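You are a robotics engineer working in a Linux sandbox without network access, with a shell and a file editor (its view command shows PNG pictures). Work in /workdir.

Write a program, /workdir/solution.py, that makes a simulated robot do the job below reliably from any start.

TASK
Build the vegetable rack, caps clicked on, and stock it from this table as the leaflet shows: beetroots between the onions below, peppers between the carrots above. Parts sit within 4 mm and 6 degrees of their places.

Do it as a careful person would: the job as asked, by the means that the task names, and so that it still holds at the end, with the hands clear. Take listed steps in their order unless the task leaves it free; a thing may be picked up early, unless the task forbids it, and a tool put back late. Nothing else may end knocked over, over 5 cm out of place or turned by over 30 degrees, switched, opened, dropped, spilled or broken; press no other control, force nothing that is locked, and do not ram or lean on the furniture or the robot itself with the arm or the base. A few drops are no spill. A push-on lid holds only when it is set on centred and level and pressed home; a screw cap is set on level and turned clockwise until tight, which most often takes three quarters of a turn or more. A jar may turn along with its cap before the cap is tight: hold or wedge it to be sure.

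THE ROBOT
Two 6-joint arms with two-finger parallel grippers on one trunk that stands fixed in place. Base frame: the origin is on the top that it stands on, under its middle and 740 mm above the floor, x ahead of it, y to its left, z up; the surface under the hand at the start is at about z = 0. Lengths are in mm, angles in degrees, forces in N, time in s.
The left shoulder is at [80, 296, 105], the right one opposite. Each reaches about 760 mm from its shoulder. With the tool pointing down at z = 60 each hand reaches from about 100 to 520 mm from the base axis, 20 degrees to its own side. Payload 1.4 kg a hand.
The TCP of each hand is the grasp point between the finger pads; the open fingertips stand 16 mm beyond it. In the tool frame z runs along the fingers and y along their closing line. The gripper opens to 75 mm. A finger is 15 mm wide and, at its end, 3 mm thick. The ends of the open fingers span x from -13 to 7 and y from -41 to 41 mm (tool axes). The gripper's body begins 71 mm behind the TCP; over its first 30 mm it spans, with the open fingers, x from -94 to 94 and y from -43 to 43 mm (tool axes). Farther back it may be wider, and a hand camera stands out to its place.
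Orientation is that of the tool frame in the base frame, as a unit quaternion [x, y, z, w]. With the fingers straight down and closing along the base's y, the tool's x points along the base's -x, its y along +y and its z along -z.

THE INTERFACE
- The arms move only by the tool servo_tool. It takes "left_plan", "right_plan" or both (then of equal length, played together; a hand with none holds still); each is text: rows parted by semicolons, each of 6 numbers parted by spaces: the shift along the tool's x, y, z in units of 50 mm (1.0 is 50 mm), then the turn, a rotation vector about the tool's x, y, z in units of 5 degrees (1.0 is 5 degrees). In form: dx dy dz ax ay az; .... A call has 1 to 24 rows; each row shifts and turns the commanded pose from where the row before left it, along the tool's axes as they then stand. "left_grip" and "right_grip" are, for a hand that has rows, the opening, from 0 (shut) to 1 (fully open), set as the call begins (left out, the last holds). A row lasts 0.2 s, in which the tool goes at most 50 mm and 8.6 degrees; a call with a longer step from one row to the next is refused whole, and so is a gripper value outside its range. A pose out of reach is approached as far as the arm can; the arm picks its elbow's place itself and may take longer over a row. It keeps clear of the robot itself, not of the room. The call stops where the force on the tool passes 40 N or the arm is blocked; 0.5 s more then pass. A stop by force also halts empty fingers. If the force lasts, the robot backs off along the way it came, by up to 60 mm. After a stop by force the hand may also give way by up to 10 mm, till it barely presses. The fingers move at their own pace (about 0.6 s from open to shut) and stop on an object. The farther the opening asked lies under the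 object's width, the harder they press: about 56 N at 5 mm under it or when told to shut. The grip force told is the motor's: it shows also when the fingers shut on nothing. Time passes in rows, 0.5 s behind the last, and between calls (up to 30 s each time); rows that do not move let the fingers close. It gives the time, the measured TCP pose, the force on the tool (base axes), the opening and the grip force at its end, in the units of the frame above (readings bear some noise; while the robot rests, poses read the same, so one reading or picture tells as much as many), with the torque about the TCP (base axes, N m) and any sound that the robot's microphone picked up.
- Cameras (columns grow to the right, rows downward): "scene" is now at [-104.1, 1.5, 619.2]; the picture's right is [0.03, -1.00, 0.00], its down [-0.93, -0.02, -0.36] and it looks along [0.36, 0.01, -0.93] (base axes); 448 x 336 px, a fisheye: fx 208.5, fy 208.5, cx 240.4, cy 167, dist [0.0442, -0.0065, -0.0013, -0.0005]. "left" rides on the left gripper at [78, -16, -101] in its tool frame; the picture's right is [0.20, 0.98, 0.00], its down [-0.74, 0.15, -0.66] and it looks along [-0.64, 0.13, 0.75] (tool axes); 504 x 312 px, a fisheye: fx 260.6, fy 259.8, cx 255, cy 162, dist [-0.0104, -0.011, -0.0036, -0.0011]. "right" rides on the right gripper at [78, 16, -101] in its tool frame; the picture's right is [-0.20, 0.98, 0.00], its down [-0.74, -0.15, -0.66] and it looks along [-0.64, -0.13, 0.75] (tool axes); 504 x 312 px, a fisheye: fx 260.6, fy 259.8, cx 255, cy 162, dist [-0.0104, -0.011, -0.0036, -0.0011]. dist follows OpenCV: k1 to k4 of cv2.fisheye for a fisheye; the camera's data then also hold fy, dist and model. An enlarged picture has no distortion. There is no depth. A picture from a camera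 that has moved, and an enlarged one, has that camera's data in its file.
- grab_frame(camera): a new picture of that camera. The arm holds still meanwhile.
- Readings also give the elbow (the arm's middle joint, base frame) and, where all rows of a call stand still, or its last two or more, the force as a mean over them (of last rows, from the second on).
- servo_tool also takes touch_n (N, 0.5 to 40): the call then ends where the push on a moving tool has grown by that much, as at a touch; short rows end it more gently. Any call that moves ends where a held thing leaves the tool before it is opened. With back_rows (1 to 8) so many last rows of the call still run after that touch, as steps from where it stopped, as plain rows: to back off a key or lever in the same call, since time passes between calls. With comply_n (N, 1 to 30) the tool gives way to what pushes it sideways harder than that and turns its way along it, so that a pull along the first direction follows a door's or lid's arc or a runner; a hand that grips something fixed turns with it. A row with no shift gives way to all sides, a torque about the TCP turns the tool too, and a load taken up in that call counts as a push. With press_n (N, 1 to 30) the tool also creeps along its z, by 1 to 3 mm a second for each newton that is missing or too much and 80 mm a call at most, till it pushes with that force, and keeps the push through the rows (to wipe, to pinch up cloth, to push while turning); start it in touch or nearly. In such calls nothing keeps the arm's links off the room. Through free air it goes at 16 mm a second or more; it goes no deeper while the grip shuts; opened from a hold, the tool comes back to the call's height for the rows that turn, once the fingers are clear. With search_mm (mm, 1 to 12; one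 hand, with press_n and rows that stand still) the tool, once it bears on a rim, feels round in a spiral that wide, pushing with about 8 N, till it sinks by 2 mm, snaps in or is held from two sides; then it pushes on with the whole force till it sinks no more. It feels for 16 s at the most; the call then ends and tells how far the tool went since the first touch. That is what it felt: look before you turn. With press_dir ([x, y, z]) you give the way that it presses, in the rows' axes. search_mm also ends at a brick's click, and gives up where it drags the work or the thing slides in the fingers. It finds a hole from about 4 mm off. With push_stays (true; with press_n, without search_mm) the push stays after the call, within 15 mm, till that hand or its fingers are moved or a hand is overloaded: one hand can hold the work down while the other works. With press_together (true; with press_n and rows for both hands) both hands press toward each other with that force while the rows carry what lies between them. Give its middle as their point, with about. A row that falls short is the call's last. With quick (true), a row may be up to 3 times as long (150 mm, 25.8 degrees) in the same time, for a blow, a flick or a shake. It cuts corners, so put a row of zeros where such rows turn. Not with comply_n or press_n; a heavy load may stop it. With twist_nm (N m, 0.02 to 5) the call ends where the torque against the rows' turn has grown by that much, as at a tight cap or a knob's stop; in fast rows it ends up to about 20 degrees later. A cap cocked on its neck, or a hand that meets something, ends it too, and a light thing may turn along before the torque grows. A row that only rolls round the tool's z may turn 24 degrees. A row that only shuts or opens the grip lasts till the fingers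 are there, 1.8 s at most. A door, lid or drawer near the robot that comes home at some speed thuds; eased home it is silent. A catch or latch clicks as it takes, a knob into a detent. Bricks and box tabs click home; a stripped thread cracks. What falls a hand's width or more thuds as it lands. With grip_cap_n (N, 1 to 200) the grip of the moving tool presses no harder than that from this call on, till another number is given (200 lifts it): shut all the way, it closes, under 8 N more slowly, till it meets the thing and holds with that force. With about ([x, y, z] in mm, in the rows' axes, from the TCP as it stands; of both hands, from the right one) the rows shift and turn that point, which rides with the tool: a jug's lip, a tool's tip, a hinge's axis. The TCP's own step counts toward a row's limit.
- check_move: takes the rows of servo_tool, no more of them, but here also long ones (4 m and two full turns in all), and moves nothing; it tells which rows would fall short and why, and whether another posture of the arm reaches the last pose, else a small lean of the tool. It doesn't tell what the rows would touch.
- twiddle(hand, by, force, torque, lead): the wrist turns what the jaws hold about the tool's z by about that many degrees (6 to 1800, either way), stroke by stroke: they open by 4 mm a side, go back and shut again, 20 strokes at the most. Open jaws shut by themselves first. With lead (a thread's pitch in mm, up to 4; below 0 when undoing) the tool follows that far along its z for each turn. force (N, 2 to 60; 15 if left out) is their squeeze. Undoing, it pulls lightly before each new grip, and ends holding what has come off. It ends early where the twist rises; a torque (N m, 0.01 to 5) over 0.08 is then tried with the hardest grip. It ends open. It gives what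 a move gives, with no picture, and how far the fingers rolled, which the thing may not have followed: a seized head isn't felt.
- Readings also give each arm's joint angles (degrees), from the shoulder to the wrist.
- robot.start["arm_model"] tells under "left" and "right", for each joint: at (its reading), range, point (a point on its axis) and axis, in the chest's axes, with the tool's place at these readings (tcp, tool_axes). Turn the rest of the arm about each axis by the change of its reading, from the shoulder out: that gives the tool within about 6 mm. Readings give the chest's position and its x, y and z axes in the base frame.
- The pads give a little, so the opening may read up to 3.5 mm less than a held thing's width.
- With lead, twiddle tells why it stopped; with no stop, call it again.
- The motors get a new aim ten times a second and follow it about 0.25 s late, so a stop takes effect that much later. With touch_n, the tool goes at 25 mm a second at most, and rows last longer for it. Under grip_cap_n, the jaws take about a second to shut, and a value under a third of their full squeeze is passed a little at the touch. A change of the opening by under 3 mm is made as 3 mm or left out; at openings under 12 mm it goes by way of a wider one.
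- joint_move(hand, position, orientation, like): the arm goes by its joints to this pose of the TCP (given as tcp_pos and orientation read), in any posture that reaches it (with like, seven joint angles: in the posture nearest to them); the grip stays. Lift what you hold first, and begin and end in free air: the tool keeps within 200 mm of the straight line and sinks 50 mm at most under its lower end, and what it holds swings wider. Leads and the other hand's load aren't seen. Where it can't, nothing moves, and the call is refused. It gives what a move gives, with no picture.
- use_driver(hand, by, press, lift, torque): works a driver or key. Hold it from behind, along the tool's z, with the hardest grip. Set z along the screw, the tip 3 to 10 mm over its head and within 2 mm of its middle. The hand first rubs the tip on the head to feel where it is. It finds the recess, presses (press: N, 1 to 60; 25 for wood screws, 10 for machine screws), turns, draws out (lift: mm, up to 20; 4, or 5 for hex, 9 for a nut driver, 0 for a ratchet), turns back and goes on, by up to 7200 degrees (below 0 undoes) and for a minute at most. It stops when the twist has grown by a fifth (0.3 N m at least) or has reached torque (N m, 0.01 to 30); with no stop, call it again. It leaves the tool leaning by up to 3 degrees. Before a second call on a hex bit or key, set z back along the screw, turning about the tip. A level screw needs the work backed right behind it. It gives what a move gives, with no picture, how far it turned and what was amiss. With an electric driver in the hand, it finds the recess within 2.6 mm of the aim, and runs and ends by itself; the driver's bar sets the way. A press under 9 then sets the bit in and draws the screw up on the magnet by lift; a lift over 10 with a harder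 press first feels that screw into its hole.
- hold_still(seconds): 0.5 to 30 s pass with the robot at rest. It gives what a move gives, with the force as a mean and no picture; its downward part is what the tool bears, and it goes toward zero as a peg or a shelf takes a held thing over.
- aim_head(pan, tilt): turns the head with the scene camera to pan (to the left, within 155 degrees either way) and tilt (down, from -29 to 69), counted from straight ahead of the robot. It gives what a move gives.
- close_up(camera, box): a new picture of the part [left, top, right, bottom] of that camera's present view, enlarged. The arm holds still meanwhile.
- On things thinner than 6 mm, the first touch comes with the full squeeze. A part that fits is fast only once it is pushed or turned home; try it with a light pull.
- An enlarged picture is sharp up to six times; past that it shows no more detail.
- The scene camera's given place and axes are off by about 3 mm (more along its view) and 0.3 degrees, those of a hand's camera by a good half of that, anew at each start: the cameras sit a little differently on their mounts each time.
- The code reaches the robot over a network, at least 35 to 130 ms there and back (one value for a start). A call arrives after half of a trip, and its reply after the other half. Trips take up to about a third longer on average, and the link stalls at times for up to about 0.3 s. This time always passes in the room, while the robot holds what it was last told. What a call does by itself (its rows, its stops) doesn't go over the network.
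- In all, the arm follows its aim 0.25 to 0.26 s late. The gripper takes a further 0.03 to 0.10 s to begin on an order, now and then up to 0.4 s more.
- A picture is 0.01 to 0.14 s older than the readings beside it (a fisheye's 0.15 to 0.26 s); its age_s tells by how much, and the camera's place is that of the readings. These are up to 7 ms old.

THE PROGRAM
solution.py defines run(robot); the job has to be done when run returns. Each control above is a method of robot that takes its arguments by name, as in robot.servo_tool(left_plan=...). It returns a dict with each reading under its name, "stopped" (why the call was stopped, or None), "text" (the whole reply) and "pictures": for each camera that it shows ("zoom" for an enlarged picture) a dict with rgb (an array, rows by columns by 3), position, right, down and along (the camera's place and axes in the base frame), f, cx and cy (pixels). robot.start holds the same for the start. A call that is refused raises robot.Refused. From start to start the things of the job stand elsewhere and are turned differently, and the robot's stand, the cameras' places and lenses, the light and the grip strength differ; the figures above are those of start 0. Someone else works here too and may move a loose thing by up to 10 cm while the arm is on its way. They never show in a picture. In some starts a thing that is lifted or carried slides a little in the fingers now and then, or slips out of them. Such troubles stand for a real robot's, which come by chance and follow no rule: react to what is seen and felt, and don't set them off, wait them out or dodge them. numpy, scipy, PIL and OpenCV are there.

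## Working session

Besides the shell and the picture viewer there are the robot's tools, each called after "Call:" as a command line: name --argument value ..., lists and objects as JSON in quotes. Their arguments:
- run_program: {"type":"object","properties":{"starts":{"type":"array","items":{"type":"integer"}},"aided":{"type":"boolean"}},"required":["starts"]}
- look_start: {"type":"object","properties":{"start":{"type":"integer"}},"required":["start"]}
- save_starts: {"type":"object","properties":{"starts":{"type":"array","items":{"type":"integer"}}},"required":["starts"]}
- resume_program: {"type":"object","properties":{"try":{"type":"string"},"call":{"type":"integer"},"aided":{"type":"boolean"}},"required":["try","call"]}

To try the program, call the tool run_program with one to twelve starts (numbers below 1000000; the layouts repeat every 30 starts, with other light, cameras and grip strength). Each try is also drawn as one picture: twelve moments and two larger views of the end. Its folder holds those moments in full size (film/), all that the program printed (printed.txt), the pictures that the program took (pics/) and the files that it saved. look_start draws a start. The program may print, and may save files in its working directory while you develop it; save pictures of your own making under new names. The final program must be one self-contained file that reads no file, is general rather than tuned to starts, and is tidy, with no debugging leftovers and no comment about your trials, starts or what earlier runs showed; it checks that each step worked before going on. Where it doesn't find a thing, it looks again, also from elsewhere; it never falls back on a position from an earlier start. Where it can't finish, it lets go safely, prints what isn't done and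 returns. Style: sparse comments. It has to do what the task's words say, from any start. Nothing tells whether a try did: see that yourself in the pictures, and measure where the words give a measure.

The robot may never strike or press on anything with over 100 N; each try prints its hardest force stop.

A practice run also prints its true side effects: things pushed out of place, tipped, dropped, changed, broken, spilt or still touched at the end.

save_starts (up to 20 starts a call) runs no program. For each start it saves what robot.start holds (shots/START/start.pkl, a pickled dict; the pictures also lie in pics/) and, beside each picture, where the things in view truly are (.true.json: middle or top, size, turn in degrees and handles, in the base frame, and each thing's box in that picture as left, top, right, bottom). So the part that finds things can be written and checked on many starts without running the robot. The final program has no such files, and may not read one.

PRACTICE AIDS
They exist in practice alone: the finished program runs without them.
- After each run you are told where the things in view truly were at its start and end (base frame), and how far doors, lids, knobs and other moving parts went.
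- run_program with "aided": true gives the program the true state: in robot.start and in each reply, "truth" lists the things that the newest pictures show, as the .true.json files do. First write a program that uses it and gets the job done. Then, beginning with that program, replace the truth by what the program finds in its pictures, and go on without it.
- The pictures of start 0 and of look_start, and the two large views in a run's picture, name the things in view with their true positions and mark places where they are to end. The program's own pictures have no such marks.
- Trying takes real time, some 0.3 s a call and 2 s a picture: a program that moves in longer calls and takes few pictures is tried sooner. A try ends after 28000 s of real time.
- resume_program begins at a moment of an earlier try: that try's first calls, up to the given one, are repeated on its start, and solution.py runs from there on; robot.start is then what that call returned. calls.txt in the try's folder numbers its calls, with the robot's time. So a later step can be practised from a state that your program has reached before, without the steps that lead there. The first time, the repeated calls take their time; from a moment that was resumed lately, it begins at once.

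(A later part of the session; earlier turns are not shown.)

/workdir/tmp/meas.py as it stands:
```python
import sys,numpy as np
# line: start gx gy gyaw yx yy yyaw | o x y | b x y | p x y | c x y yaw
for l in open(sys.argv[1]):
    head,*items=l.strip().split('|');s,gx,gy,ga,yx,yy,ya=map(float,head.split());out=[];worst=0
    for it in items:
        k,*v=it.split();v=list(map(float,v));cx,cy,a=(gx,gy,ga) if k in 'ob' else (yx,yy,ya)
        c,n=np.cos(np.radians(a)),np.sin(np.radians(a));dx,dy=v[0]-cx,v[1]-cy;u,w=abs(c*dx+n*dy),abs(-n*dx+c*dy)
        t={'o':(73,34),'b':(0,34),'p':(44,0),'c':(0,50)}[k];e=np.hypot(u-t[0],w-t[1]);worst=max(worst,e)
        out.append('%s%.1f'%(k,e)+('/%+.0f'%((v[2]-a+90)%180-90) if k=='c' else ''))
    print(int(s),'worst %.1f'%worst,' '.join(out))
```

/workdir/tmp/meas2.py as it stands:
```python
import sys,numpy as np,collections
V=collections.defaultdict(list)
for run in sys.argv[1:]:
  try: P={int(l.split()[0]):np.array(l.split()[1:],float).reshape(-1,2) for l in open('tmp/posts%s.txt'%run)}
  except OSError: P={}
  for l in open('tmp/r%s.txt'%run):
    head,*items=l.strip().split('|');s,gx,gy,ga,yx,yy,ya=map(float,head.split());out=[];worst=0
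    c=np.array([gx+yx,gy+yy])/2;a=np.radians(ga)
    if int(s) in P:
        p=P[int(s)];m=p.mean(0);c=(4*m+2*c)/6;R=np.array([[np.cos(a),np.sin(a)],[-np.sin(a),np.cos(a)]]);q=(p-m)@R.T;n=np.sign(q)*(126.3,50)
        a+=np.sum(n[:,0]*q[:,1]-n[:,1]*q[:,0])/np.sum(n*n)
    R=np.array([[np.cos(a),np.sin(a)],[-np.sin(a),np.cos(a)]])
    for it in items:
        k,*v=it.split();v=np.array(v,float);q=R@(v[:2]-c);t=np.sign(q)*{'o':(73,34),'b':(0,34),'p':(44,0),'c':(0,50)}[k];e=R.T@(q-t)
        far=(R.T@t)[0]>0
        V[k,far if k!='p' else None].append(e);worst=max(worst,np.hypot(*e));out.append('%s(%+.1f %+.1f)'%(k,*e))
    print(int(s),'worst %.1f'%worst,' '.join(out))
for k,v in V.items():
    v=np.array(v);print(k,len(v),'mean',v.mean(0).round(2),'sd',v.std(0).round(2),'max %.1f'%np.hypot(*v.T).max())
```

Call:
run_program --starts '[224,225,226,227,228,229,230,231,232,233,234,235]'

```text
start 224: the program ran to its end; ended at 1656 s after 1073 calls; force stops 0; side effects: none; picture: runs/036_start224/film.png
truly, at the start (base frame, mm): green basket middle [253.0, -250.0, 31.0], turned -86.0 degrees; yellow basket middle [249.0, 25.0, 31.0], turned -5.0 degrees; rack post middle [318.0, 168.0, 101.0], turned -87.0 degrees; rack post middle [378.0, 171.0, 101.0], turned -87.0 degrees; rack post middle [438.0, 175.0, 101.0], turned -87.0 degrees; rack post middle [497.0, 178.0, 101.0], turned -87.0 degrees; red onion middle [179.0, -540.0, 29.0], turned -72.0 degrees; red onion middle [299.0, -579.0, 29.0], turned 88.0 degrees; red onion middle [319.0, -661.0, 29.0], turned 128.0 degrees; red onion middle [387.0, -560.0, 29.0], turned -152.0 degrees; beetroot middle [202.0, -615.0, 27.0], turned -33.0 degrees; beetroot middle [370.0, -476.0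, 27.0], turned 167.0 degrees; green pepper middle [226.0, -698.0, 42.0], turned 7.0 degrees; green pepper middle [274.0, -506.0, 42.0], turned 47.0 degrees; carrot middle [395.0, -239.0, 14.0], turned -93.0 degrees; carrot middle [466.0, -243.0, 14.0], turned 78.0 degrees
truly, at the end (base frame, mm): green basket middle [228.0, -226.0, 31.0], turned -72.0 degrees; yellow basket middle [228.0, -225.0, 157.0], turned -72.0 degrees; rack post middle [140.0, -121.0, 107.0], turned -132.0 degrees; rack post middle [235.0, -90.0, 107.0], turned -132.0 degrees; red onion middle [172.0, -167.0, 29.0], turned 36.0 degrees; red onion middle [236.0, -146.0, 29.0], turned 126.0 degrees; red onion middle [219.0, -306.0, 29.0], turned -135.0 degrees; beetroot middle [197.0, -236.0, 27.0], turned -55.0 degrees; beetroot middle [261.0, -215.0, 27.0], turned -157.0 degrees; green pepper middle [216.0, -184.0, 168.0], turned 133.0 degrees; green pepper middle [244.0, -266.0, 168.0], turned 93.0 degrees; carrot middle [180.0, -242.0, 144.0], turned 108.0 degrees; carrot middle [276.0, -208.0, 144.0], turned 109.0 degrees; post cap middle [315.0, -329.0, 200.0], turned -129.0 degrees; post cap middle [140.0, -121.0, 200.0], turned -123.0 degrees; post cap middle [220.0, -361.0, 200.0], turned -114.0 degrees
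Looking again: the green basket is not where it was

start 225: the program ran to its end; ended at 1518 s after 1063 calls; force stops 0; side effects: none; picture: runs/036_start225/film.png
truly, at the start (base frame, mm): green basket middle [255.0, -271.0, 31.0], turned -78.0 degrees; yellow basket middle [321.0, -9.0, 31.0], turned 1.0 degrees; rack post middle [327.0, 152.0, 101.0], turned -92.0 degrees; rack post middle [387.0, 150.0, 101.0], turned -92.0 degrees; rack post middle [447.0, 147.0, 101.0], turned -92.0 degrees; rack post middle [506.0, 145.0, 101.0], turned -92.0 degrees; red onion middle [171.0, -520.0, 29.0], turned -94.0 degrees; red onion middle [270.0, -600.0, 29.0], turned 67.0 degrees; red onion middle [258.0, -684.0, 29.0], turned 107.0 degrees; red onion middle [358.0, -613.0, 29.0], turned -173.0 degrees; beetroot middle [166.0, -598.0, 27.0], turned -55.0 degrees; beetroot middle [372.0, -529.0, 27.0], turned 145.0 degrees; green pepper middle [158.0, -684.0, 42.0], turned -15.0 degrees; green pepper middle [272.0, -523.0, 42.0], turned 25.0 degrees; carrot middle [414.0, -237.0, 14.0], turned -92.0 degrees; carrot middle [481.0, -257.0, 14.0], turned 90.0 degrees
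truly, at the end (base frame, mm): green basket middle [255.0, -271.0, 31.0], turned -78.0 degrees; yellow basket middle [256.0, -271.0, 157.0], turned -78.0 degrees; rack post middle [233.0, -405.0, 107.0], turned -171.0 degrees; rack post middle [331.0, -385.0, 107.0], turned -168.0 degrees; rack post middle [278.0, -137.0, 107.0], turned -138.0 degrees; rack post middle [181.0, -158.0, 107.0], turned -138.0 degrees; red onion middle [239.0, -349.0, 29.0], turned 61.0 degrees; red onion middle [273.0, -192.0, 29.0], turned 120.0 degrees; red onion middle [208.0, -208.0, 29.0], turned -50.0 degrees; beetroot middle [289.0, -264.0, 27.0], turned -20.0 degrees; beetroot middle [222.0, -278.0, 27.0], turned 176.0 degrees; green pepper middle [265.0, -315.0, 168.0], turned 49.0 degrees; green pepper middle [249.0, -228.0, 168.0], turned 87.0 degrees; carrot middle [208.0, -284.0, 144.0], turned 102.0 degrees; carrot middle [307.0, -261.0, 144.0], turned 102.0 degrees; post cap middle [279.0, -137.0, 200.0], turned -172.0 degrees

start 226: the program ran to its end; ended at 1433 s after 976 calls; force stops 0; side effects: none; picture: runs/036_start226/film.png
truly, at the start (base frame, mm): green basket middle [257.0, -62.0, 31.0], turned -84.0 degrees; yellow basket middle [380.0, 204.0, 31.0], turned 8.0 degrees; rack post middle [260.0, 373.0, 101.0], turned -96.0 degrees; rack post middle [319.0, 367.0, 101.0], turned -96.0 degrees; rack post middle [379.0, 361.0, 101.0], turned -96.0 degrees; rack post middle [439.0, 355.0, 101.0], turned -96.0 degrees; red onion middle [218.0, -296.0, 29.0], turned -87.0 degrees; red onion middle [325.0, -364.0, 29.0], turned 73.0 degrees; red onion middle [323.0, -448.0, 29.0], turned 113.0 degrees; red onion middle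 [414.0, -367.0, 29.0], turned -167.0 degrees; beetroot middle [222.0, -374.0, 27.0], turned -48.0 degrees; beetroot middle [418.0, -281.0, 27.0], turned 152.0 degrees; green pepper middle [224.0, -460.0, 42.0], turned -8.0 degrees; green pepper middle [318.0, -287.0, 42.0], turned 32.0 degrees; carrot middle [392.0, -39.0, 14.0], turned -91.0 degrees; carrot middle [471.0, -58.0, 14.0], turned 91.0 degrees
truly, at the end (base frame, mm): green basket middle [257.0, -62.0, 31.0], turned -84.0 degrees; yellow basket middle [257.0, -61.0, 157.0], turned -84.0 degrees; rack post middle [220.0, -192.0, 107.0], turned -174.0 degrees; rack post middle [319.0, -183.0, 107.0], turned -174.0 degrees; rack post middle [195.0, 59.0, 107.0], turned -150.0 degrees; rack post middle [294.0, 69.0, 107.0], turned -144.0 degrees; red onion middle [232.0, -138.0, 29.0], turned 29.0 degrees; red onion middle [216.0, 9.0, 29.0], turned 159.0 degrees; red onion middle [298.0, -132.0, 29.0], turned -145.0 degrees; red onion middle [284.0, 12.0, 29.0], turned -79.0 degrees; beetroot middle [291.0, -58.0, 27.0], turned 19.0 degrees; beetroot middle [224.0, -64.0, 27.0], turned -143.0 degrees; green pepper middle [253.0, -17.0, 168.0], turned 133.0 degrees; green pepper middle [260.0, -105.0, 168.0], turned 77.0 degrees; carrot middle [207.0, -66.0, 144.0], turned 95.0 degrees; carrot middle [309.0, -55.0, 144.0], turned 96.0 degrees

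start 227: the program ran to its end; ended at 1760 s after 1192 calls; force stops 0; side effects: none; picture: runs/036_start227/film.png
truly, at the start (base frame, mm): green basket middle [231.0, -46.0, 31.0], turned -88.0 degrees; yellow basket middle [359.0, 203.0, 31.0], turned -1.0 degrees; rack post middle [151.0, 378.0, 101.0], turned -92.0 degrees; rack post middle [211.0, 376.0, 101.0], turned -92.0 degrees; rack post middle [271.0, 374.0, 101.0], turned -92.0 degrees; rack post middle [331.0, 372.0, 101.0], turned -92.0 degrees; red onion middle [241.0, -272.0, 29.0], turned -98.0 degrees; red onion middle [333.0, -359.0, 29.0], turned 62.0 degrees; red onion middle [315.0, -442.0, 29.0], turned 102.0 degrees; red onion middle [420.0, -379.0, 29.0], turned -178.0 degrees; beetroot middle [230.0, -349.0, 27.0], turned -59.0 degrees; beetroot middle [440.0, -296.0, 27.0], turned 141.0 degrees; green pepper middle [215.0, -434.0, 42.0], turned -19.0 degrees; green pepper middle [341.0, -282.0, 42.0], turned 21.0 degrees; carrot middle [396.0, -66.0, 14.0], turned -86.0 degrees; carrot middle [479.0, -50.0, 14.0], turned 78.0 degrees
truly, at the end (base frame, mm): green basket middle [231.0, -46.0, 31.0], turned -88.0 degrees; yellow basket middle [231.0, -46.0, 157.0], turned -88.0 degrees; rack post middle [276.0, 82.0, 107.0], turned 159.0 degrees; rack post middle [187.0, -175.0, 107.0], turned -147.0 degrees; rack post middle [176.0, 78.0, 107.0], turned -147.0 degrees; rack post middle [287.0, -170.0, 107.0], turned 98.0 degrees; red onion middle [202.0, -120.0, 29.0], turned 53.0 degrees; red onion middle [193.0, 25.0, 29.0], turned 135.0 degrees; beetroot middle [199.0, -47.0, 27.0], turned -134.0 degrees; green pepper middle [234.0, -91.0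, 168.0], turned 124.0 degrees; green pepper middle [229.0, -4.0, 168.0], turned 82.0 degrees; carrot middle [181.0, -49.0, 144.0], turned 92.0 degrees; carrot middle [282.0, -46.0, 145.0], turned 93.0 degrees; post cap middle [176.0, 78.0, 200.0], turned -30.0 degrees; post cap middle [276.0, 82.0, 200.0], turned -69.0 degrees; post cap middle [287.0, -170.0, 200.0], turned -108.0 degrees
Looking again: the hand is held up

start 228: the program ran to its end; ended at 1632 s after 1048 calls; force stops 0; side effects: none; picture: runs/036_start228/film.png
truly, at the start (base frame, mm): green basket middle [177.0, 62.0, 31.0], turned -73.0 degrees; yellow basket middle [334.0, 355.0, 31.0], turned 0.0 degrees; rack post middle [132.0, 523.0, 101.0], turned -99.0 degrees; rack post middle [191.0, 514.0, 101.0], turned -99.0 degrees; rack post middle [250.0, 504.0, 101.0], turned -99.0 degrees; rack post middle [309.0, 495.0, 101.0], turned -99.0 degrees; red onion middle [227.0, -174.0, 29.0], turned -92.0 degrees; red onion middle [328.0, -251.0, 29.0], turned 68.0 degrees; red onion middle [319.0, -335.0, 29.0], turned 108.0 degrees; red onion middle [417.0, -262.0, 29.0], turned -172.0 degrees; beetroot middle [224.0, -252.0, 27.0], turned -53.0 degrees; beetroot middle [428.0, -177.0, 27.0], turned 147.0 degrees; green pepper middle [219.0, -339.0, 42.0], turned -13.0 degrees; green pepper middle [328.0, -174.0, 42.0], turned 27.0 degrees; carrot middle [350.0, 152.0, 14.0], turned -91.0 degrees; carrot middle [474.0, 84.0, 14.0], turned 93.0 degrees
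truly, at the end (base frame, mm): green basket middle [177.0, 62.0, 31.0], turned -73.0 degrees; yellow basket middle [178.0, 63.0, 157.0], turned -73.0 degrees; rack post middle [92.0, 169.0, 107.0], turned 137.0 degrees; rack post middle [188.0, 198.0, 107.0], turned 167.0 degrees; rack post middle [168.0, -73.0, 107.0], turned 142.0 degrees; rack post middle [263.0, -43.0, 107.0], turned -164.0 degrees; red onion middle [189.0, 142.0, 29.0], turned -14.0 degrees; red onion middle [123.0, 124.0, 29.0], turned 146.0 degrees; red onion middle [167.0, -18.0, 29.0], turned 143.0 degrees; beetroot middle [144.0, 53.0, 27.0], turned -115.0 degrees; green pepper middle [165.0, 105.0, 168.0], turned 147.0 degrees; green pepper middle [192.0, 20.0, 168.0], turned 75.0 degrees; carrot middle [128.0, 49.0, 144.0], turned 108.0 degrees; carrot middle [224.0, 79.0, 144.0], turned 107.0 degrees; post cap middle [92.0, 169.0, 200.0], turned -25.0 degrees; post cap middle [168.0, -73.0, 199.0], turned 133.0 degrees

start 229: the program ran to its end; ended at 1697 s after 1121 calls; force stops 0; side effects: none; picture: runs/036_start229/film.png
truly, at the start (base frame, mm): green basket middle [283.0, 43.0, 31.0], turned -91.0 degrees; yellow basket middle [403.0, 287.0, 31.0], turned -2.0 degrees; rack post middle [136.0, 447.0, 101.0], turned -83.0 degrees; rack post middle [196.0, 454.0, 101.0], turned -83.0 degrees; rack post middle [256.0, 461.0, 101.0], turned -83.0 degrees; rack post middle [315.0, 468.0, 101.0], turned -83.0 degrees; red onion middle [199.0, -198.0, 29.0], turned -86.0 degrees; red onion middle [307.0, -265.0, 29.0], turned 74.0 degrees; red onion middle [306.0, -350.0, 29.0], turned 114.0 degrees; red onion middle [397.0, -268.0, 29.0],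 turned -166.0 degrees; beetroot middle [204.0, -276.0, 27.0], turned -47.0 degrees; beetroot middle [400.0, -182.0, 27.0], turned 153.0 degrees; green pepper middle [207.0, -363.0, 42.0], turned -7.0 degrees; green pepper middle [300.0, -189.0, 42.0], turned 33.0 degrees; carrot middle [411.0, 45.0, 14.0], turned -87.0 degrees; carrot middle [483.0, 43.0, 14.0], turned 92.0 degrees
truly, at the end (base frame, mm): green basket middle [283.0, 43.0, 31.0], turned -91.0 degrees; yellow basket middle [283.0, 43.0, 157.0], turned -91.0 degrees; rack post middle [330.0, -85.0, 107.0], turned 154.0 degrees; rack post middle [230.0, -82.0, 107.0], turned 172.0 degrees; rack post middle [236.0, 171.0, 107.0], turned -151.0 degrees; rack post middle [336.0, 168.0, 107.0], turned -146.0 degrees; red onion middle [247.0, -29.0, 29.0], turned -151.0 degrees; red onion middle [251.0, 115.0, 29.0], turned -109.0 degrees; beetroot middle [248.0, 43.0, 27.0], turned -18.0 degrees; green pepper middle [283.0, 86.0, 168.0], turned 130.0 degrees; green pepper middle [281.0, -2.0, 168.0], turned 61.0 degrees; carrot middle [234.0, 45.0, 144.0], turned 88.0 degrees; carrot middle [333.0, 41.0, 144.0], turned 88.0 degrees; post cap middle [236.0, 171.0, 200.0], turned -10.0 degrees; post cap middle [230.0, -82.0, 199.0], turned -92.0 degrees; post cap middle [330.0, -85.0, 200.0], turned 17.0 degrees

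start 230: the program ran to its end; ended at 1454 s after 954 calls; force stops 0; side effects: none; picture: runs/036_start230/film.png
truly, at the start (base frame, mm): green basket middle [259.0, 39.0, 31.0], turned -100.0 degrees; yellow basket middle [350.0, 299.0, 31.0], turned -1.0 degrees; rack post middle [184.0, 469.0, 101.0], turned -97.0 degrees; rack post middle [244.0, 461.0, 101.0], turned -97.0 degrees; rack post middle [303.0, 454.0, 101.0], turned -97.0 degrees; rack post middle [363.0, 446.0, 101.0], turned -97.0 degrees; red onion middle [214.0, -201.0, 29.0], turned -93.0 degrees; red onion middle [314.0, -280.0, 29.0], turned 67.0 degrees; red onion middle [303.0, -364.0, 29.0], turned 107.0 degrees; red onion middle [402.0, -293.0, 29.0], turned -173.0 degrees; beetroot middle [210.0, -279.0, 27.0], turned -54.0 degrees; beetroot middle [415.0, -209.0, 27.0], turned 146.0 degrees; green pepper middle [203.0, -365.0, 42.0], turned -14.0 degrees; green pepper middle [316.0, -203.0, 42.0], turned 26.0 degrees; carrot middle [403.0, 34.0, 14.0], turned -96.0 degrees; carrot middle [479.0, 50.0, 14.0], turned 87.0 degrees
truly, at the end (base frame, mm): green basket middle [259.0, 39.0, 31.0], turned -100.0 degrees; yellow basket middle [259.0, 39.0, 157.0], turned -100.0 degrees; rack post middle [287.0, -95.0, 107.0], turned 140.0 degrees; rack post middle [330.0, 155.0, 107.0], turned -169.0 degrees; rack post middle [188.0, -77.0, 107.0], turned 170.0 degrees; rack post middle [231.0, 172.0, 107.0], turned -160.0 degrees; red onion middle [238.0, 116.0, 29.0], turned 159.0 degrees; red onion middle [213.0, -28.0, 29.0], turned -32.0 degrees; beetroot middle [224.0, 44.0, 27.0], turned -44.0 degrees; green pepper middle [267.0, 81.0, 168.0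], turned 107.0 degrees; green pepper middle [250.0, -5.0, 168.0], turned 36.0 degrees; carrot middle [211.0, 47.0, 144.0], turned 80.0 degrees; carrot middle [309.0, 31.0, 144.0], turned 80.0 degrees; post cap middle [231.0, 172.0, 200.0], turned -22.0 degrees; post cap middle [330.0, 155.0, 199.0], turned -58.0 degrees; post cap middle [287.0, -94.0, 200.0], turned -99.0 degrees
Looking again: the fingers missed the cap

start 231: the program ran to its end; ended at 1342 s after 893 calls; force stops 0; side effects: none; picture: runs/036_start231/film.png
truly, at the start (base frame, mm): green basket middle [275.0, -239.0, 31.0], turned -88.0 degrees; yellow basket middle [268.0, 7.0, 31.0], turned -179.0 degrees; rack post middle [244.0, 153.0, 101.0], turned -87.0 degrees; rack post middle [303.0, 155.0, 101.0], turned -87.0 degrees; rack post middle [363.0, 158.0, 101.0], turned -87.0 degrees; rack post middle [423.0, 161.0, 101.0], turned -87.0 degrees; red onion middle [174.0, -488.0, 29.0], turned -100.0 degrees; red onion middle [263.0, -578.0, 29.0], turned 60.0 degrees; red onion middle [242.0, -660.0, 29.0], turned 100.0 degrees; red onion middle [349.0, -601.0, 29.0], turned -180.0 degrees; beetroot middle [160.0, -564.0, 27.0], turned -61.0 degrees; beetroot middle [373.0, -519.0, 27.0], turned 139.0 degrees; green pepper middle [143.0, -649.0, 42.0], turned -21.0 degrees; green pepper middle [274.0, -501.0, 42.0], turned 19.0 degrees; carrot middle [400.0, -269.0, 14.0], turned -90.0 degrees; carrot middle [472.0, -256.0, 14.0], turned 85.0 degrees
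truly, at the end (base frame, mm): green basket middle [275.0, -239.0, 31.0], turned -88.0 degrees; yellow basket middle [275.0, -239.0, 157.0], turned 92.0 degrees; rack post middle [330.0, -363.0, 107.0], turned -154.0 degrees; rack post middle [230.0, -368.0, 107.0], turned -169.0 degrees; rack post middle [319.0, -111.0, 107.0], turned -118.0 degrees; rack post middle [219.0, -115.0, 107.0], turned -142.0 degrees; red onion middle [244.0, -314.0, 29.0], turned 2.0 degrees; red onion middle [305.0, -164.0, 29.0], turned 112.0 degrees; red onion middle [238.0, -169.0, 29.0], turned -65.0 degrees; beetroot middle [309.0, -238.0, 27.0], turned 1.0 degrees; beetroot middle [242.0, -240.0, 27.0], turned 91.0 degrees; green pepper middle [279.0, -284.0, 168.0], turned 63.0 degrees; green pepper middle [275.0, -196.0, 168.0], turned 81.0 degrees; carrot middle [224.0, -242.0, 145.0], turned 93.0 degrees; carrot middle [324.0, -237.0, 144.0], turned 93.0 degrees; post cap middle [319.0, -110.0, 200.0], turned -57.0 degrees

start 232: the program ran to its end; ended at 1574 s after 1094 calls; force stops 0; side effects: none; picture: runs/036_start232/film.png
truly, at the start (base frame, mm): green basket middle [229.0, -49.0, 31.0], turned -101.0 degrees; yellow basket middle [289.0, 211.0, 31.0], turned 175.0 degrees; rack post middle [209.0, 367.0, 101.0], turned -88.0 degrees; rack post middle [268.0, 369.0, 101.0], turned -88.0 degrees; rack post middle [328.0, 372.0, 101.0], turned -88.0 degrees; rack post middle [388.0, 374.0, 101.0], turned -88.0 degrees; red onion middle [195.0, -297.0, 29.0], turned -86.0 degrees; red onion middle [303.0, -364.0, 29.0], turned 74.0 degrees; red onion middle [302.0, -448.0, 29.0], turned 114.0 degrees; red onion middle [393.0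, -366.0, 29.0], turned -166.0 degrees; beetroot middle [200.0, -375.0, 27.0], turned -47.0 degrees; beetroot middle [396.0, -280.0, 27.0], turned 153.0 degrees; green pepper middle [203.0, -461.0, 42.0], turned -7.0 degrees; green pepper middle [296.0, -287.0, 42.0], turned 33.0 degrees; carrot middle [375.0, -97.0, 14.0], turned -90.0 degrees; carrot middle [458.0, -60.0, 14.0], turned 75.0 degrees
truly, at the end (base frame, mm): green basket middle [229.0, -49.0, 31.0], turned -101.0 degrees; yellow basket middle [229.0, -48.0, 157.0], turned -101.0 degrees; rack post middle [254.0, -182.0, 107.0], turned 139.0 degrees; rack post middle [156.0, -163.0, 107.0], turned -161.0 degrees; rack post middle [302.0, 66.0, 107.0], turned -139.0 degrees; rack post middle [204.0, 85.0, 107.0], turned -154.0 degrees; red onion middle [182.0, -114.0, 29.0], turned 13.0 degrees; red onion middle [209.0, 31.0, 29.0], turned 143.0 degrees; beetroot middle [195.0, -42.0, 27.0], turned -128.0 degrees; green pepper middle [220.0, -93.0, 168.0], turned 112.0 degrees; green pepper middle [236.0, -7.0, 168.0], turned 91.0 degrees; carrot middle [181.0, -39.0, 144.0], turned 79.0 degrees; carrot middle [278.0, -59.0, 144.0], turned 79.0 degrees; post cap middle [254.0, -182.0, 200.0], turned -118.0 degrees; post cap middle [203.0, 86.0, 200.0], turned -118.0 degrees; post cap middle [156.0, -163.0, 200.0], turned -62.0 degrees

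start 233: the program ran to its end; ended at 1604 s after 1103 calls; force stops 0; side effects: none; picture: runs/036_start233/film.png
truly, at the start (base frame, mm): green basket middle [212.0, -5.0, 31.0], turned -173.0 degrees; yellow basket middle [254.0, 198.0, 31.0], turned 0.0 degrees; rack post middle [238.0, 376.0, 101.0], turned -92.0 degrees; rack post middle [298.0, 373.0, 101.0], turned -92.0 degrees; rack post middle [358.0, 371.0, 101.0], turned -92.0 degrees; rack post middle [417.0, 369.0, 101.0], turned -92.0 degrees; red onion middle [201.0, -323.0, 29.0], turned -80.0 degrees; red onion middle [315.0, -378.0, 29.0], turned 80.0 degrees; red onion middle [323.0, -462.0, 29.0], turned 120.0 degrees; red onion middle [405.0, -371.0, 29.0], turned -160.0 degrees; beetroot middle [214.0, -400.0, 27.0], turned -41.0 degrees; beetroot middle [399.0, -286.0, 27.0], turned 159.0 degrees; green pepper middle [226.0, -486.0, 42.0], turned -1.0 degrees; green pepper middle [301.0, -303.0, 42.0], turned 39.0 degrees; carrot middle [406.0, -57.0, 14.0], turned -97.0 degrees; carrot middle [478.0, -66.0, 14.0], turned 85.0 degrees
truly, at the end (base frame, mm): green basket middle [212.0, -5.0, 31.0], turned -173.0 degrees; yellow basket middle [212.0, -4.0, 157.0], turned 7.0 degrees; rack post middle [332.0, 60.0, 107.0], turned -150.0 degrees; rack post middle [92.0, -68.0, 107.0], turned -173.0 degrees; rack post middle [343.0, -40.0, 107.0], turned -148.0 degrees; rack post middle [80.0, 31.0, 107.0], turned -178.0 degrees; red onion middle [142.0, -47.0, 29.0], turned -44.0 degrees; red onion middle [135.0, 21.0, 29.0], turned 96.0 degrees; green pepper middle [169.0, -9.0, 168.0], turned 161.0 degrees; green pepper middle [256.0, 0.0, 168.0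], turned 103.0 degrees; carrot middle [216.0, -54.0, 144.0], turned -174.0 degrees; carrot middle [208.0, 46.0, 144.0], turned -173.0 degrees; post cap middle [80.0, 31.0, 199.0], turned 0.0 degrees; post cap middle [92.0, -68.0, 200.0], turned -76.0 degrees; post cap middle [343.0, -40.0, 199.0], turned -67.0 degrees; post cap middle [332.0, 60.0, 200.0], turned -103.0 degrees
Looking again: the yellow basket is not where it was

start 234: the program ran to its end; ended at 1403 s after 924 calls; force stops 0; side effects: none; picture: runs/036_start234/film.png
truly, at the start (base frame, mm): green basket middle [241.0, 77.0, 31.0], turned -95.0 degrees; yellow basket middle [292.0, 351.0, 31.0], turned -3.0 degrees; rack post middle [216.0, 496.0, 101.0], turned -85.0 degrees; rack post middle [275.0, 501.0, 101.0], turned -85.0 degrees; rack post middle [335.0, 507.0, 101.0], turned -85.0 degrees; rack post middle [395.0, 512.0, 101.0], turned -85.0 degrees; red onion middle [216.0, -174.0, 29.0], turned -92.0 degrees; red onion middle [316.0, -251.0, 29.0], turned 68.0 degrees; red onion middle [307.0, -335.0, 29.0], turned 108.0 degrees; red onion middle [405.0, -262.0, 29.0], turned -172.0 degrees; beetroot middle [213.0, -251.0, 27.0], turned -53.0 degrees; beetroot middle [417.0, -177.0, 27.0], turned 147.0 degrees; green pepper middle [207.0, -338.0, 42.0], turned -13.0 degrees; green pepper middle [317.0, -173.0, 42.0], turned 27.0 degrees; carrot middle [378.0, 87.0, 14.0], turned -84.0 degrees; carrot middle [480.0, 94.0, 14.0], turned 94.0 degrees
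truly, at the end (base frame, mm): green basket middle [241.0, 77.0, 31.0], turned -95.0 degrees; yellow basket middle [241.0, 78.0, 157.0], turned -95.0 degrees; rack post middle [303.0, 199.0, 107.0], turned -157.0 degrees; rack post middle [180.0, -44.0, 107.0], turned 171.0 degrees; rack post middle [279.0, -53.0, 107.0], turned -180.0 degrees; rack post middle [203.0, 208.0, 107.0], turned -155.0 degrees; red onion middle [213.0, 152.0, 29.0], turned 122.0 degrees; red onion middle [200.0, 7.0, 29.0], turned 113.0 degrees; beetroot middle [206.0, 80.0, 27.0], turned -59.0 degrees; green pepper middle [238.0, 35.0, 168.0], turned 131.0 degrees; green pepper middle [244.0, 120.0, 168.0], turned 72.0 degrees; carrot middle [193.0, 83.0, 144.0], turned 84.0 degrees; carrot middle [291.0, 74.0, 144.0], turned 85.0 degrees; post cap middle [180.0, -43.0, 200.0], turned -59.0 degrees; post cap middle [302.0, 199.0, 200.0], turned 160.0 degrees; post cap middle [279.0, -53.0, 200.0], turned -94.0 degrees

start 235: the program ran to its end; ended at 1462 s after 960 calls; force stops 0; side effects: none; picture: runs/036_start235/film.png
truly, at the start (base frame, mm): green basket middle [210.0, 35.0, 31.0], turned -177.0 degrees; yellow basket middle [412.0, 311.0, 31.0], turned -3.0 degrees; rack post middle [317.0, 457.0, 101.0], turned -88.0 degrees; rack post middle [377.0, 459.0, 101.0], turned -88.0 degrees; rack post middle [437.0, 462.0, 101.0], turned -88.0 degrees; rack post middle [497.0, 464.0, 101.0], turned -88.0 degrees; red onion middle [195.0, -205.0, 29.0], turned -79.0 degrees; red onion middle [311.0, -257.0, 29.0], turned 81.0 degrees; red onion middle [320.0, -341.0, 29.0], turned 121.0 degrees; red onion middle [400.0, -248.0, 29.0],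 turned -159.0 degrees; beetroot middle [210.0, -281.0, 27.0], turned -40.0 degrees; beetroot middle [392.0, -163.0, 27.0], turned 160.0 degrees; green pepper middle [224.0, -367.0, 42.0], turned 0.0 degrees; green pepper middle [294.0, -182.0, 42.0], turned 40.0 degrees; carrot middle [406.0, 57.0, 14.0], turned -100.0 degrees; carrot middle [488.0, 65.0, 14.0], turned 91.0 degrees
truly, at the end (base frame, mm): green basket middle [210.0, 36.0, 31.0], turned -177.0 degrees; yellow basket middle [211.0, 36.0, 157.0], turned 3.0 degrees; rack post middle [340.0, -8.0, 107.0], turned -171.0 degrees; rack post middle [87.0, -21.0, 107.0], turned 145.0 degrees; rack post middle [82.0, 79.0, 107.0], turned 160.0 degrees; rack post middle [334.0, 92.0, 107.0], turned -147.0 degrees; red onion middle [134.0, 65.0, 29.0], turned -146.0 degrees; red onion middle [140.0, -3.0, 29.0], turned 105.0 degrees; green pepper middle [256.0, 38.0, 168.0], turned 137.0 degrees; green pepper middle [167.0, 33.0, 168.0], turned 83.0 degrees; carrot middle [210.0, 86.0, 144.0], turned 3.0 degrees; carrot middle [215.0, -14.0, 145.0], turned 4.0 degrees; post cap middle [82.0, 79.0, 199.0], turned -41.0 degrees; post cap middle [87.0, -21.0, 200.0], turned 174.0 degrees; post cap middle [340.0, -7.0, 199.0], turned -117.0 degrees; post cap middle [334.0, 92.0, 200.0], turned -110.0 degrees
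Looking again: the yellow basket is not where it was
```

```bash
cd /workdir && cat > tmp/r036.txt <<'E'
224 228 -226 -72 228 -225 -72|o 172 -167|o 236 -146|o 219 -306|b 197 -236|b 261 -215|p 216 -184|p 244 -266|c 180 -242 108|c 276 -208 109
225 255 -271 -78 256 -271 -78|o 239 -349|o 273 -192|o 208 -208|b 289 -264|b 222 -278|p 265 -315|p 249 -228|c 208 -284 102|c 307 -261 102
226 257 -62 -84 257 -61 -84|o 232 -138|o 216 9|o 298 -132|o 284 12|b 291 -58|b 224 -64|p 253 -17|p 260 -105|c 207 -66 95|c 309 -55 96
227 231 -46 -88 231 -46 -88|o 202 -120|o 193 25|b 199 -47|p 234 -91|p 229 -4|c 181 -49 92|c 282 -46 93
228 177 62 -73 178 63 -73|o 189 142|o 123 124|o 167 -18|b 144 53|p 165 105|p 192 20|c 128 49 108|c 224 79 107
229 283 43 -91 283 43 -91|o 247 -29|o 251 115|b 248 43|p 283 86|p 281 -2|c 234 45 88|c 333 41 88
230 259 39 -100 259 39 -100|o 238 116|o 213 -28|b 224 44|p 267 81|p 250 -5|c 211 47 80|c 309 31 80
231 275 -239 -88 275 -239 92|o 244 -314|o 305 -164|o 238 -169|b 309 -238|b 242 -240|p 279 -284|p 275 -196|c 224 -242 93|c 324 -237 93
232 229 -49 -101 229 -48 -101|o 182 -114|o 209 31|b 195 -42|p 220 -93|p 236 -7|c 181 -39 79|c 278 -59 79
233 212 -5 -173 212 -4 7|o 142 -47|o 135 21|p 169 -9|p 256 0|c 216 -54 -174|c 208 46 -173
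234 241 77 -95 241 78 -95|o 213 152|o 200 7|b 206 80|p 238 35|p 244 120|c 193 83 84|c 291 74 85
235 210 36 -177 211 36 3|o 134 65|o 140 -3|p 256 38|p 167 33|c 210 86 3|c 215 -14 4
E
cat > tmp/posts036.txt <<'E'
224 140 -121 235 -90 315 -329 220 -361
225 233 -405 331 -385 278 -137 181 -158
226 220 -192 319 -183 195 59 294 69
227 276 82 187 -175 176 78 287 -170
228 92 169 188 198 168 -73 263 -43
229 330 -85 230 -82 236 171 336 168
230 287 -95 330 155 188 -77 231 172
231 330 -363 230 -368 319 -111 219 -115
232 254 -182 156 -163 302 66 204 85
233 332 60 92 -68 343 -40 80 31
234 303 199 180 -44 279 -53 203 208
235 340 -8 87 -21 82 79 334 92
E
python3 tmp/meas.py tmp/r036.txt; python3 tmp/meas2.py 036; python3 tmp/lastm.py 036; md5sum solution.py runs/036_start224/solution.py
```

```text
224 worst 2.5 o1.1 o1.8 o0.8 b1.4 b0.8 p1.8 p2.5 c1.6/+0 c1.6/+1
225 worst 2.8 o2.1 o0.5 o2.0 b0.7 b0.3 p1.0 p2.1 c2.8/+0 c2.1/+0
226 worst 2.4 o1.2 o2.0 o1.1 o2.3 b0.5 b1.8 p0.6 p1.6 c0.4/-1 c2.4/+0
227 worst 2.4 o2.4 o1.7 b2.0 p1.8 p2.0 c1.3/+0 c2.0/+1
228 worst 2.3 o0.9 o2.1 o1.2 b1.1 p0.2 p1.5 c2.3/+1 c2.3/+0
229 worst 1.7 o0.8 o1.7 b1.2 p1.3 p1.6 c1.5/-1 c1.1/-1
230 worst 1.8 o0.8 o1.0 b1.8 p1.4 p1.5 c1.4/+0 c1.0/+0
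231 worst 2.7 o1.0 o1.7 o1.8 b0.2 b1.0 p2.7 p1.8 c1.6/+1 c1.0/+1
232 worst 2.6 o0.3 o1.9 b0.8 p1.9 p2.6 c1.2/+0 c1.5/+0
233 worst 2.1 o1.8 o1.2 p0.8 p1.4 c2.1/-1 c2.1/+0
234 worst 2.0 o0.8 o0.8 b1.1 p1.2 p2.0 c1.9/-1 c0.4/+0
235 worst 1.7 o1.7 o1.7 p1.1 p0.7 c1.6/+0 c1.4/+1
224 worst 2.6 o(-0.3 -0.2) o(-0.8 -0.7) o(+0.5 -0.7) b(+1.6 +0.1) b(+1.1 -0.4) p(+2.3 -0.4) p(+2.4 +1.1) c(-0.2 -0.8) c(+0.9 +1.5)
225 worst 2.8 o(+1.5 +0.6) o(-0.8 +0.7) o(+0.7 -1.2) b(+0.1 +0.1) b(-0.4 +0.2) p(+0.2 -0.8) p(+2.5 +0.1) c(+1.2 -2.5) c(+2.4 -0.2)
226 worst 2.8 o(+1.6 -0.3) o(+0.0 +1.4) o(-0.0 -1.0) o(+0.4 -2.3) b(+0.2 +0.3) b(+0.8 +1.0) p(+0.3 +0.9) p(-1.3 +0.5) c(-0.2 +0.6) c(+2.2 +1.7)
227 worst 2.1 o(+1.4 +0.6) o(-1.2 -0.3) b(+1.6 +0.7) p(+0.7 -0.9) p(-0.4 -1.8) c(-0.4 -0.6) c(+0.7 -2.0)
228 worst 2.3 o(+0.6 -0.5) o(-0.5 +1.8) o(+0.0 -0.9) b(-1.2 +0.5) p(+0.4 +0.3) p(+1.2 -0.7) c(-1.9 +1.2) c(-1.4 +1.4)
229 worst 1.8 o(-0.2 +0.1) o(+0.2 -1.8) b(-1.0 -0.8) p(-1.1 -1.0) p(-0.9 -1.0) c(+1.0 +0.8) c(+0.0 -0.8)
230 worst 1.6 o(+0.1 -0.6) o(-0.1 -0.7) b(-1.5 -0.6) p(+0.5 -1.2) p(-1.5 -0.5) c(+1.3 -0.4) c(+0.7 +0.7)
231 worst 2.6 o(+0.1 -0.4) o(-0.4 +0.7) o(+0.5 -1.3) b(+0.4 -0.3) b(+1.3 +0.7) p(+2.4 -0.9) p(+2.3 -0.8) c(-0.7 -0.6) c(-0.6 -0.0)
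232 worst 2.2 o(+0.3 -0.3) o(-0.5 +1.4) b(-0.6 +0.0) p(-0.6 -1.3) p(-1.4 -1.7) c(+1.1 -0.0) c(-0.1 -1.0)
233 worst 1.9 o(-1.1 -0.6) o(-0.5 -0.2) p(+0.9 +0.3) p(+0.4 -0.6) c(-1.5 +0.0) c(+1.8 +0.7)
234 worst 1.8 o(-1.1 -1.3) o(-0.6 -1.0) b(-1.3 -0.6) p(+0.9 +1.3) p(-1.2 -1.3) c(+1.6 +0.9) c(+0.0 +1.1)
235 worst 2.2 o(-2.0 -0.8) o(+0.5 -0.9) p(+1.4 +0.1) p(+0.3 -0.4) c(+1.9 +0.4) c(+1.7 +0.3)
('o', np.False_) 24 mean [-0.02 -0.32] sd [0.85 0.88] max 2.2
('o', np.True_) 6 mean [-0.18 -0.51] sd [0.55 1.05] max 2.4
('b', np.False_) 10 mean [-0.07  0.1 ] sd [1.21 0.6 ] max 1.8
('b', np.True_) 4 mean [ 0.42 -0.08] sd [0.4  0.31] max 1.2
('p', None) 24 mean [ 0.44 -0.44] sd [1.28 0.83] max 2.6
('c', np.False_) 12 mean [ 0.54 -0.04] sd [1.16 0.98] max 2.8
('c', np.True_) 12 mean [0.44 0.23] sd [1.23 1.09] max 2.8
6bcfea44f182bd049bfb063d5540c0f6  solution.py
6bcfea44f182bd049bfb063d5540c0f6  runs/036_start224/solution.py
```

View /workdir/tmp/last_036.png

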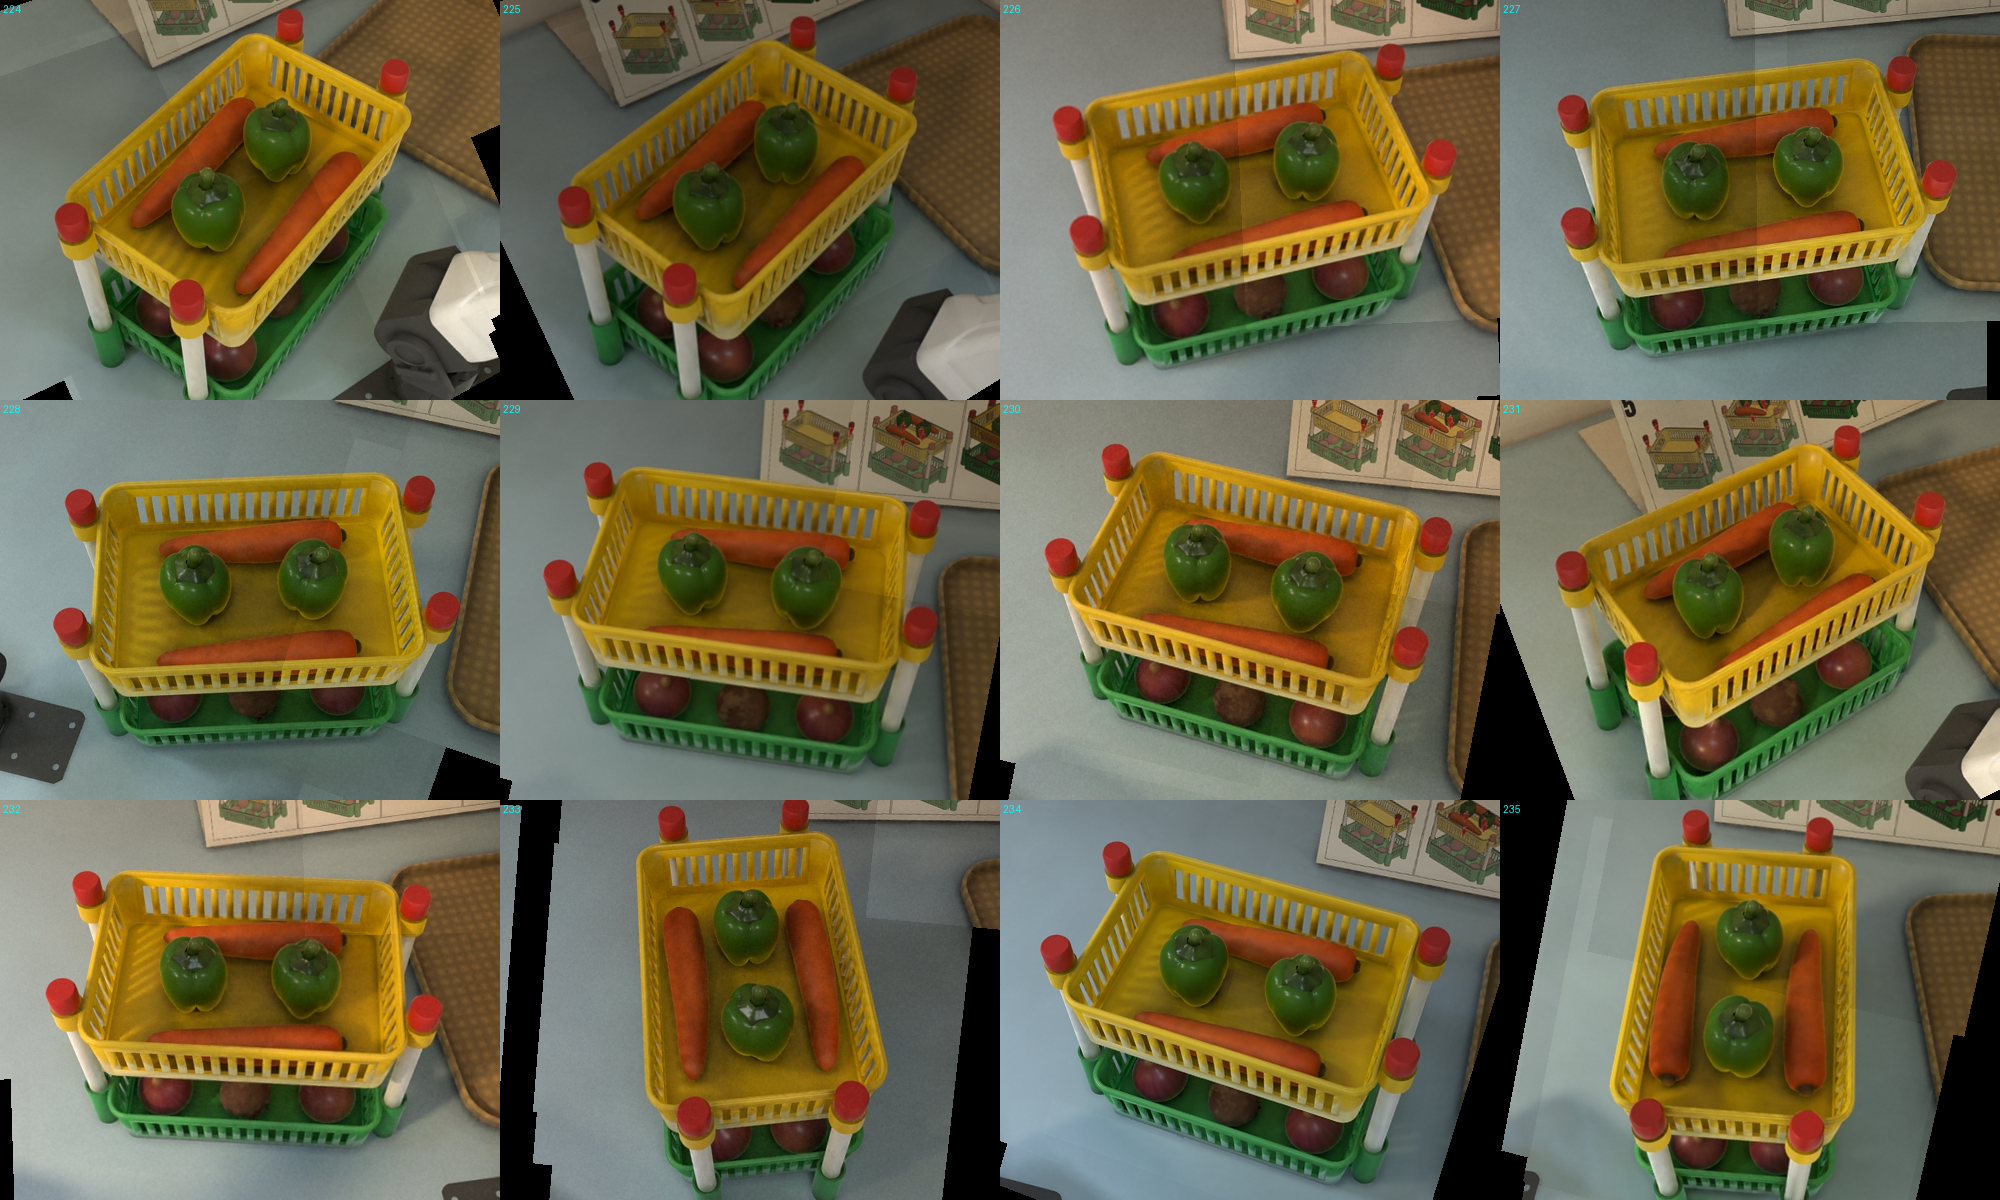

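```bash
cd /workdir && grep -n "missed\|held up\|not where it was\|fell short\|not to be seen" solution.py; sed -n 1932,1975p solution.py; cat tmp/around.py; sed -n 600,640p runs/036_start230/calls.txt | cut -c1-160; cut -d' ' -f4- runs/036_start230/calls.txt | cut -c1-60 | sort | uniq -c | sort -rn | head -20
```

```text
746:                raise Setback("the arm fell short")
818:                raise Setback("the hand is held up")
1479:            raise Setback(f"the {NAMES[kind]} is not to be seen")
1749:            raise Setback(f"the {basket.kind} basket is not where it was")
1944:            raise Setback(f"the {NAMES[thing.kind]} is not where it was")
1962:            raise Setback(f"the fingers missed the {NAMES[thing.kind]}")
    # Taking

    def recheck(self, arm, thing):
        """Finds a thing again with the hand that hovers over it."""
        shot = arm.look(thing.points if thing.kind == "cap" else None, 80)
        self.table.notice(shot, thing.place)
        found = self.table.track(shot, thing) or self.table.watch(thing)
        if found is None and thing.kind in VEGETABLES:
            found = self.table.view_of(shot, thing).coloured_share(SHAPES[thing.kind], thing.pose) > 0.4
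        if not found:
            self.table.forget(thing)
            self.table.phantoms.append(thing.pose)
            raise Setback(f"the {NAMES[thing.kind]} is not where it was")

    def take(self, plan):
        arm, thing, pick, handling = plan.arm, plan.thing, plan.pick, HANDLING[plan.thing.kind]
        grip, planned = inv(pick.tool) @ pick.pose, thing.pose
        self.travel(arm, arm.angles_for(pick.hover), handling.opening_for(thing))
        self.recheck(arm, thing)
        if norm(step_between(planned, thing.pose)) > 12:
            return
        pose = thing.pose @ inv(planned) @ pick.pose
        tool = pose @ inv(grip)
        arm.refuge = arm.angles
        arm.slide(stepped(tool, 0.35 * step_between(pick.tool, pick.hover)))
        arm.slide(tool, 8)
        arm.settle(tool, within=1.5)
        arm.fingers(0, grip_cap_n=handling.squeeze)
        if not fits_between(thing.kind, arm.opening):
            self.table.forget(thing)
            raise Setback(f"the fingers missed the {NAMES[thing.kind]}")
        thing.rest_on(None)
        arm.held, arm.grip, self.plan = thing, inv(arm.pose) @ pose, plan
        arm.grip[1, 3] = grip[1, 3]
        plan.grip, tool = arm.grip, arm.pose
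        raised = shift(z=handling.lift) @ tool
        arm.refuge = arm.angles_for(raised)
        arm.slide(raised, 12)
        if (raised - arm.pose)[2, 3] > 13 + 2 * WEIGHTS[thing.kind]:
            arm.slide(tool, 8)
            self.let_go(arm, pick)
            raise Setback(f"something came along with the {NAMES[thing.kind]}")

    # Placing
import sys,glob,os
from PIL import Image,ImageDraw
run,a,b=sys.argv[1],int(sys.argv[2]),int(sys.argv[3])
L=[l.split() for l in open(f'/workdir/runs/{run}/calls.txt')]
calls=[int(l[0]) for l in L if l[3] in('grab_frame','close_up')]
fs=sorted(glob.glob(f'/workdir/runs/{run}/pics/*.png'),key=lambda f:int(os.path.basename(f).split('_')[0]))
fs=[f for f in fs if not os.path.basename(f).startswith('000')]
assert len(fs)==len(calls)
print(' '.join('%s:%s:%s'%(l[0],l[1],l[3][:5]) for l in L if a<=int(l[0])<=b))
sel=[(c,f) for c,f in zip(calls,fs) if a<=c<=b][:12]
o=Image.new('RGB',(450*4,340*((len(sel)+3)//4)))
for i,(c,f) in enumerate(sel):
    m=Image.open(f).convert('RGB');m.thumbnail((450,340));ImageDraw.Draw(m).text((3,3),'%d %s'%(c,os.path.basename(f)),fill=(255,0,255));o.paste(m,(450*(i%4),340*(i//4)))
o.save(sys.argv[4] if len(sys.argv)>4 else '/workdir/tmp/o.png')
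600 927.6 s servo_tool
601 927.7 s close_up
602 930.4 s servo_tool
603 932.4 s servo_tool
604 933.4 s servo_tool
605 934.2 s servo_tool
606 935.6 s servo_tool
607 936.4 s servo_tool
608 939.2 s servo_tool
609 942.5 s servo_tool
610 946.3 s servo_tool
611 946.4 s grab_frame
612 946.5 s close_up
613 946.8 s close_up
614 947.1 s close_up
615 947.9 s close_up
616 948.4 s close_up
617 948.8 s close_up
618 949.0 s close_up
619 949.3 s close_up
620 949.5 s close_up
621 950.0 s close_up
622 950.3 s close_up
623 955.4 s servo_tool
624 959.2 s servo_tool
625 959.3 s grab_frame
626 964.2 s servo_tool
627 968.2 s servo_tool
628 972.2 s servo_tool
629 976.2 s servo_tool
630 976.3 s grab_frame
631 980.8 s servo_tool
632 983.4 s servo_tool
633 983.4 s close_up
634 986.1 s servo_tool
635 988.1 s servo_tool
636 989.6 s servo_tool
637 990.5 s servo_tool
638 992.9 s servo_tool
639 995.6 s servo_tool
640 998.6 s servo_tool
    577 servo_tool
    260 close_up
    114 grab_frame
      2 joint_move
      1 aim_head
```

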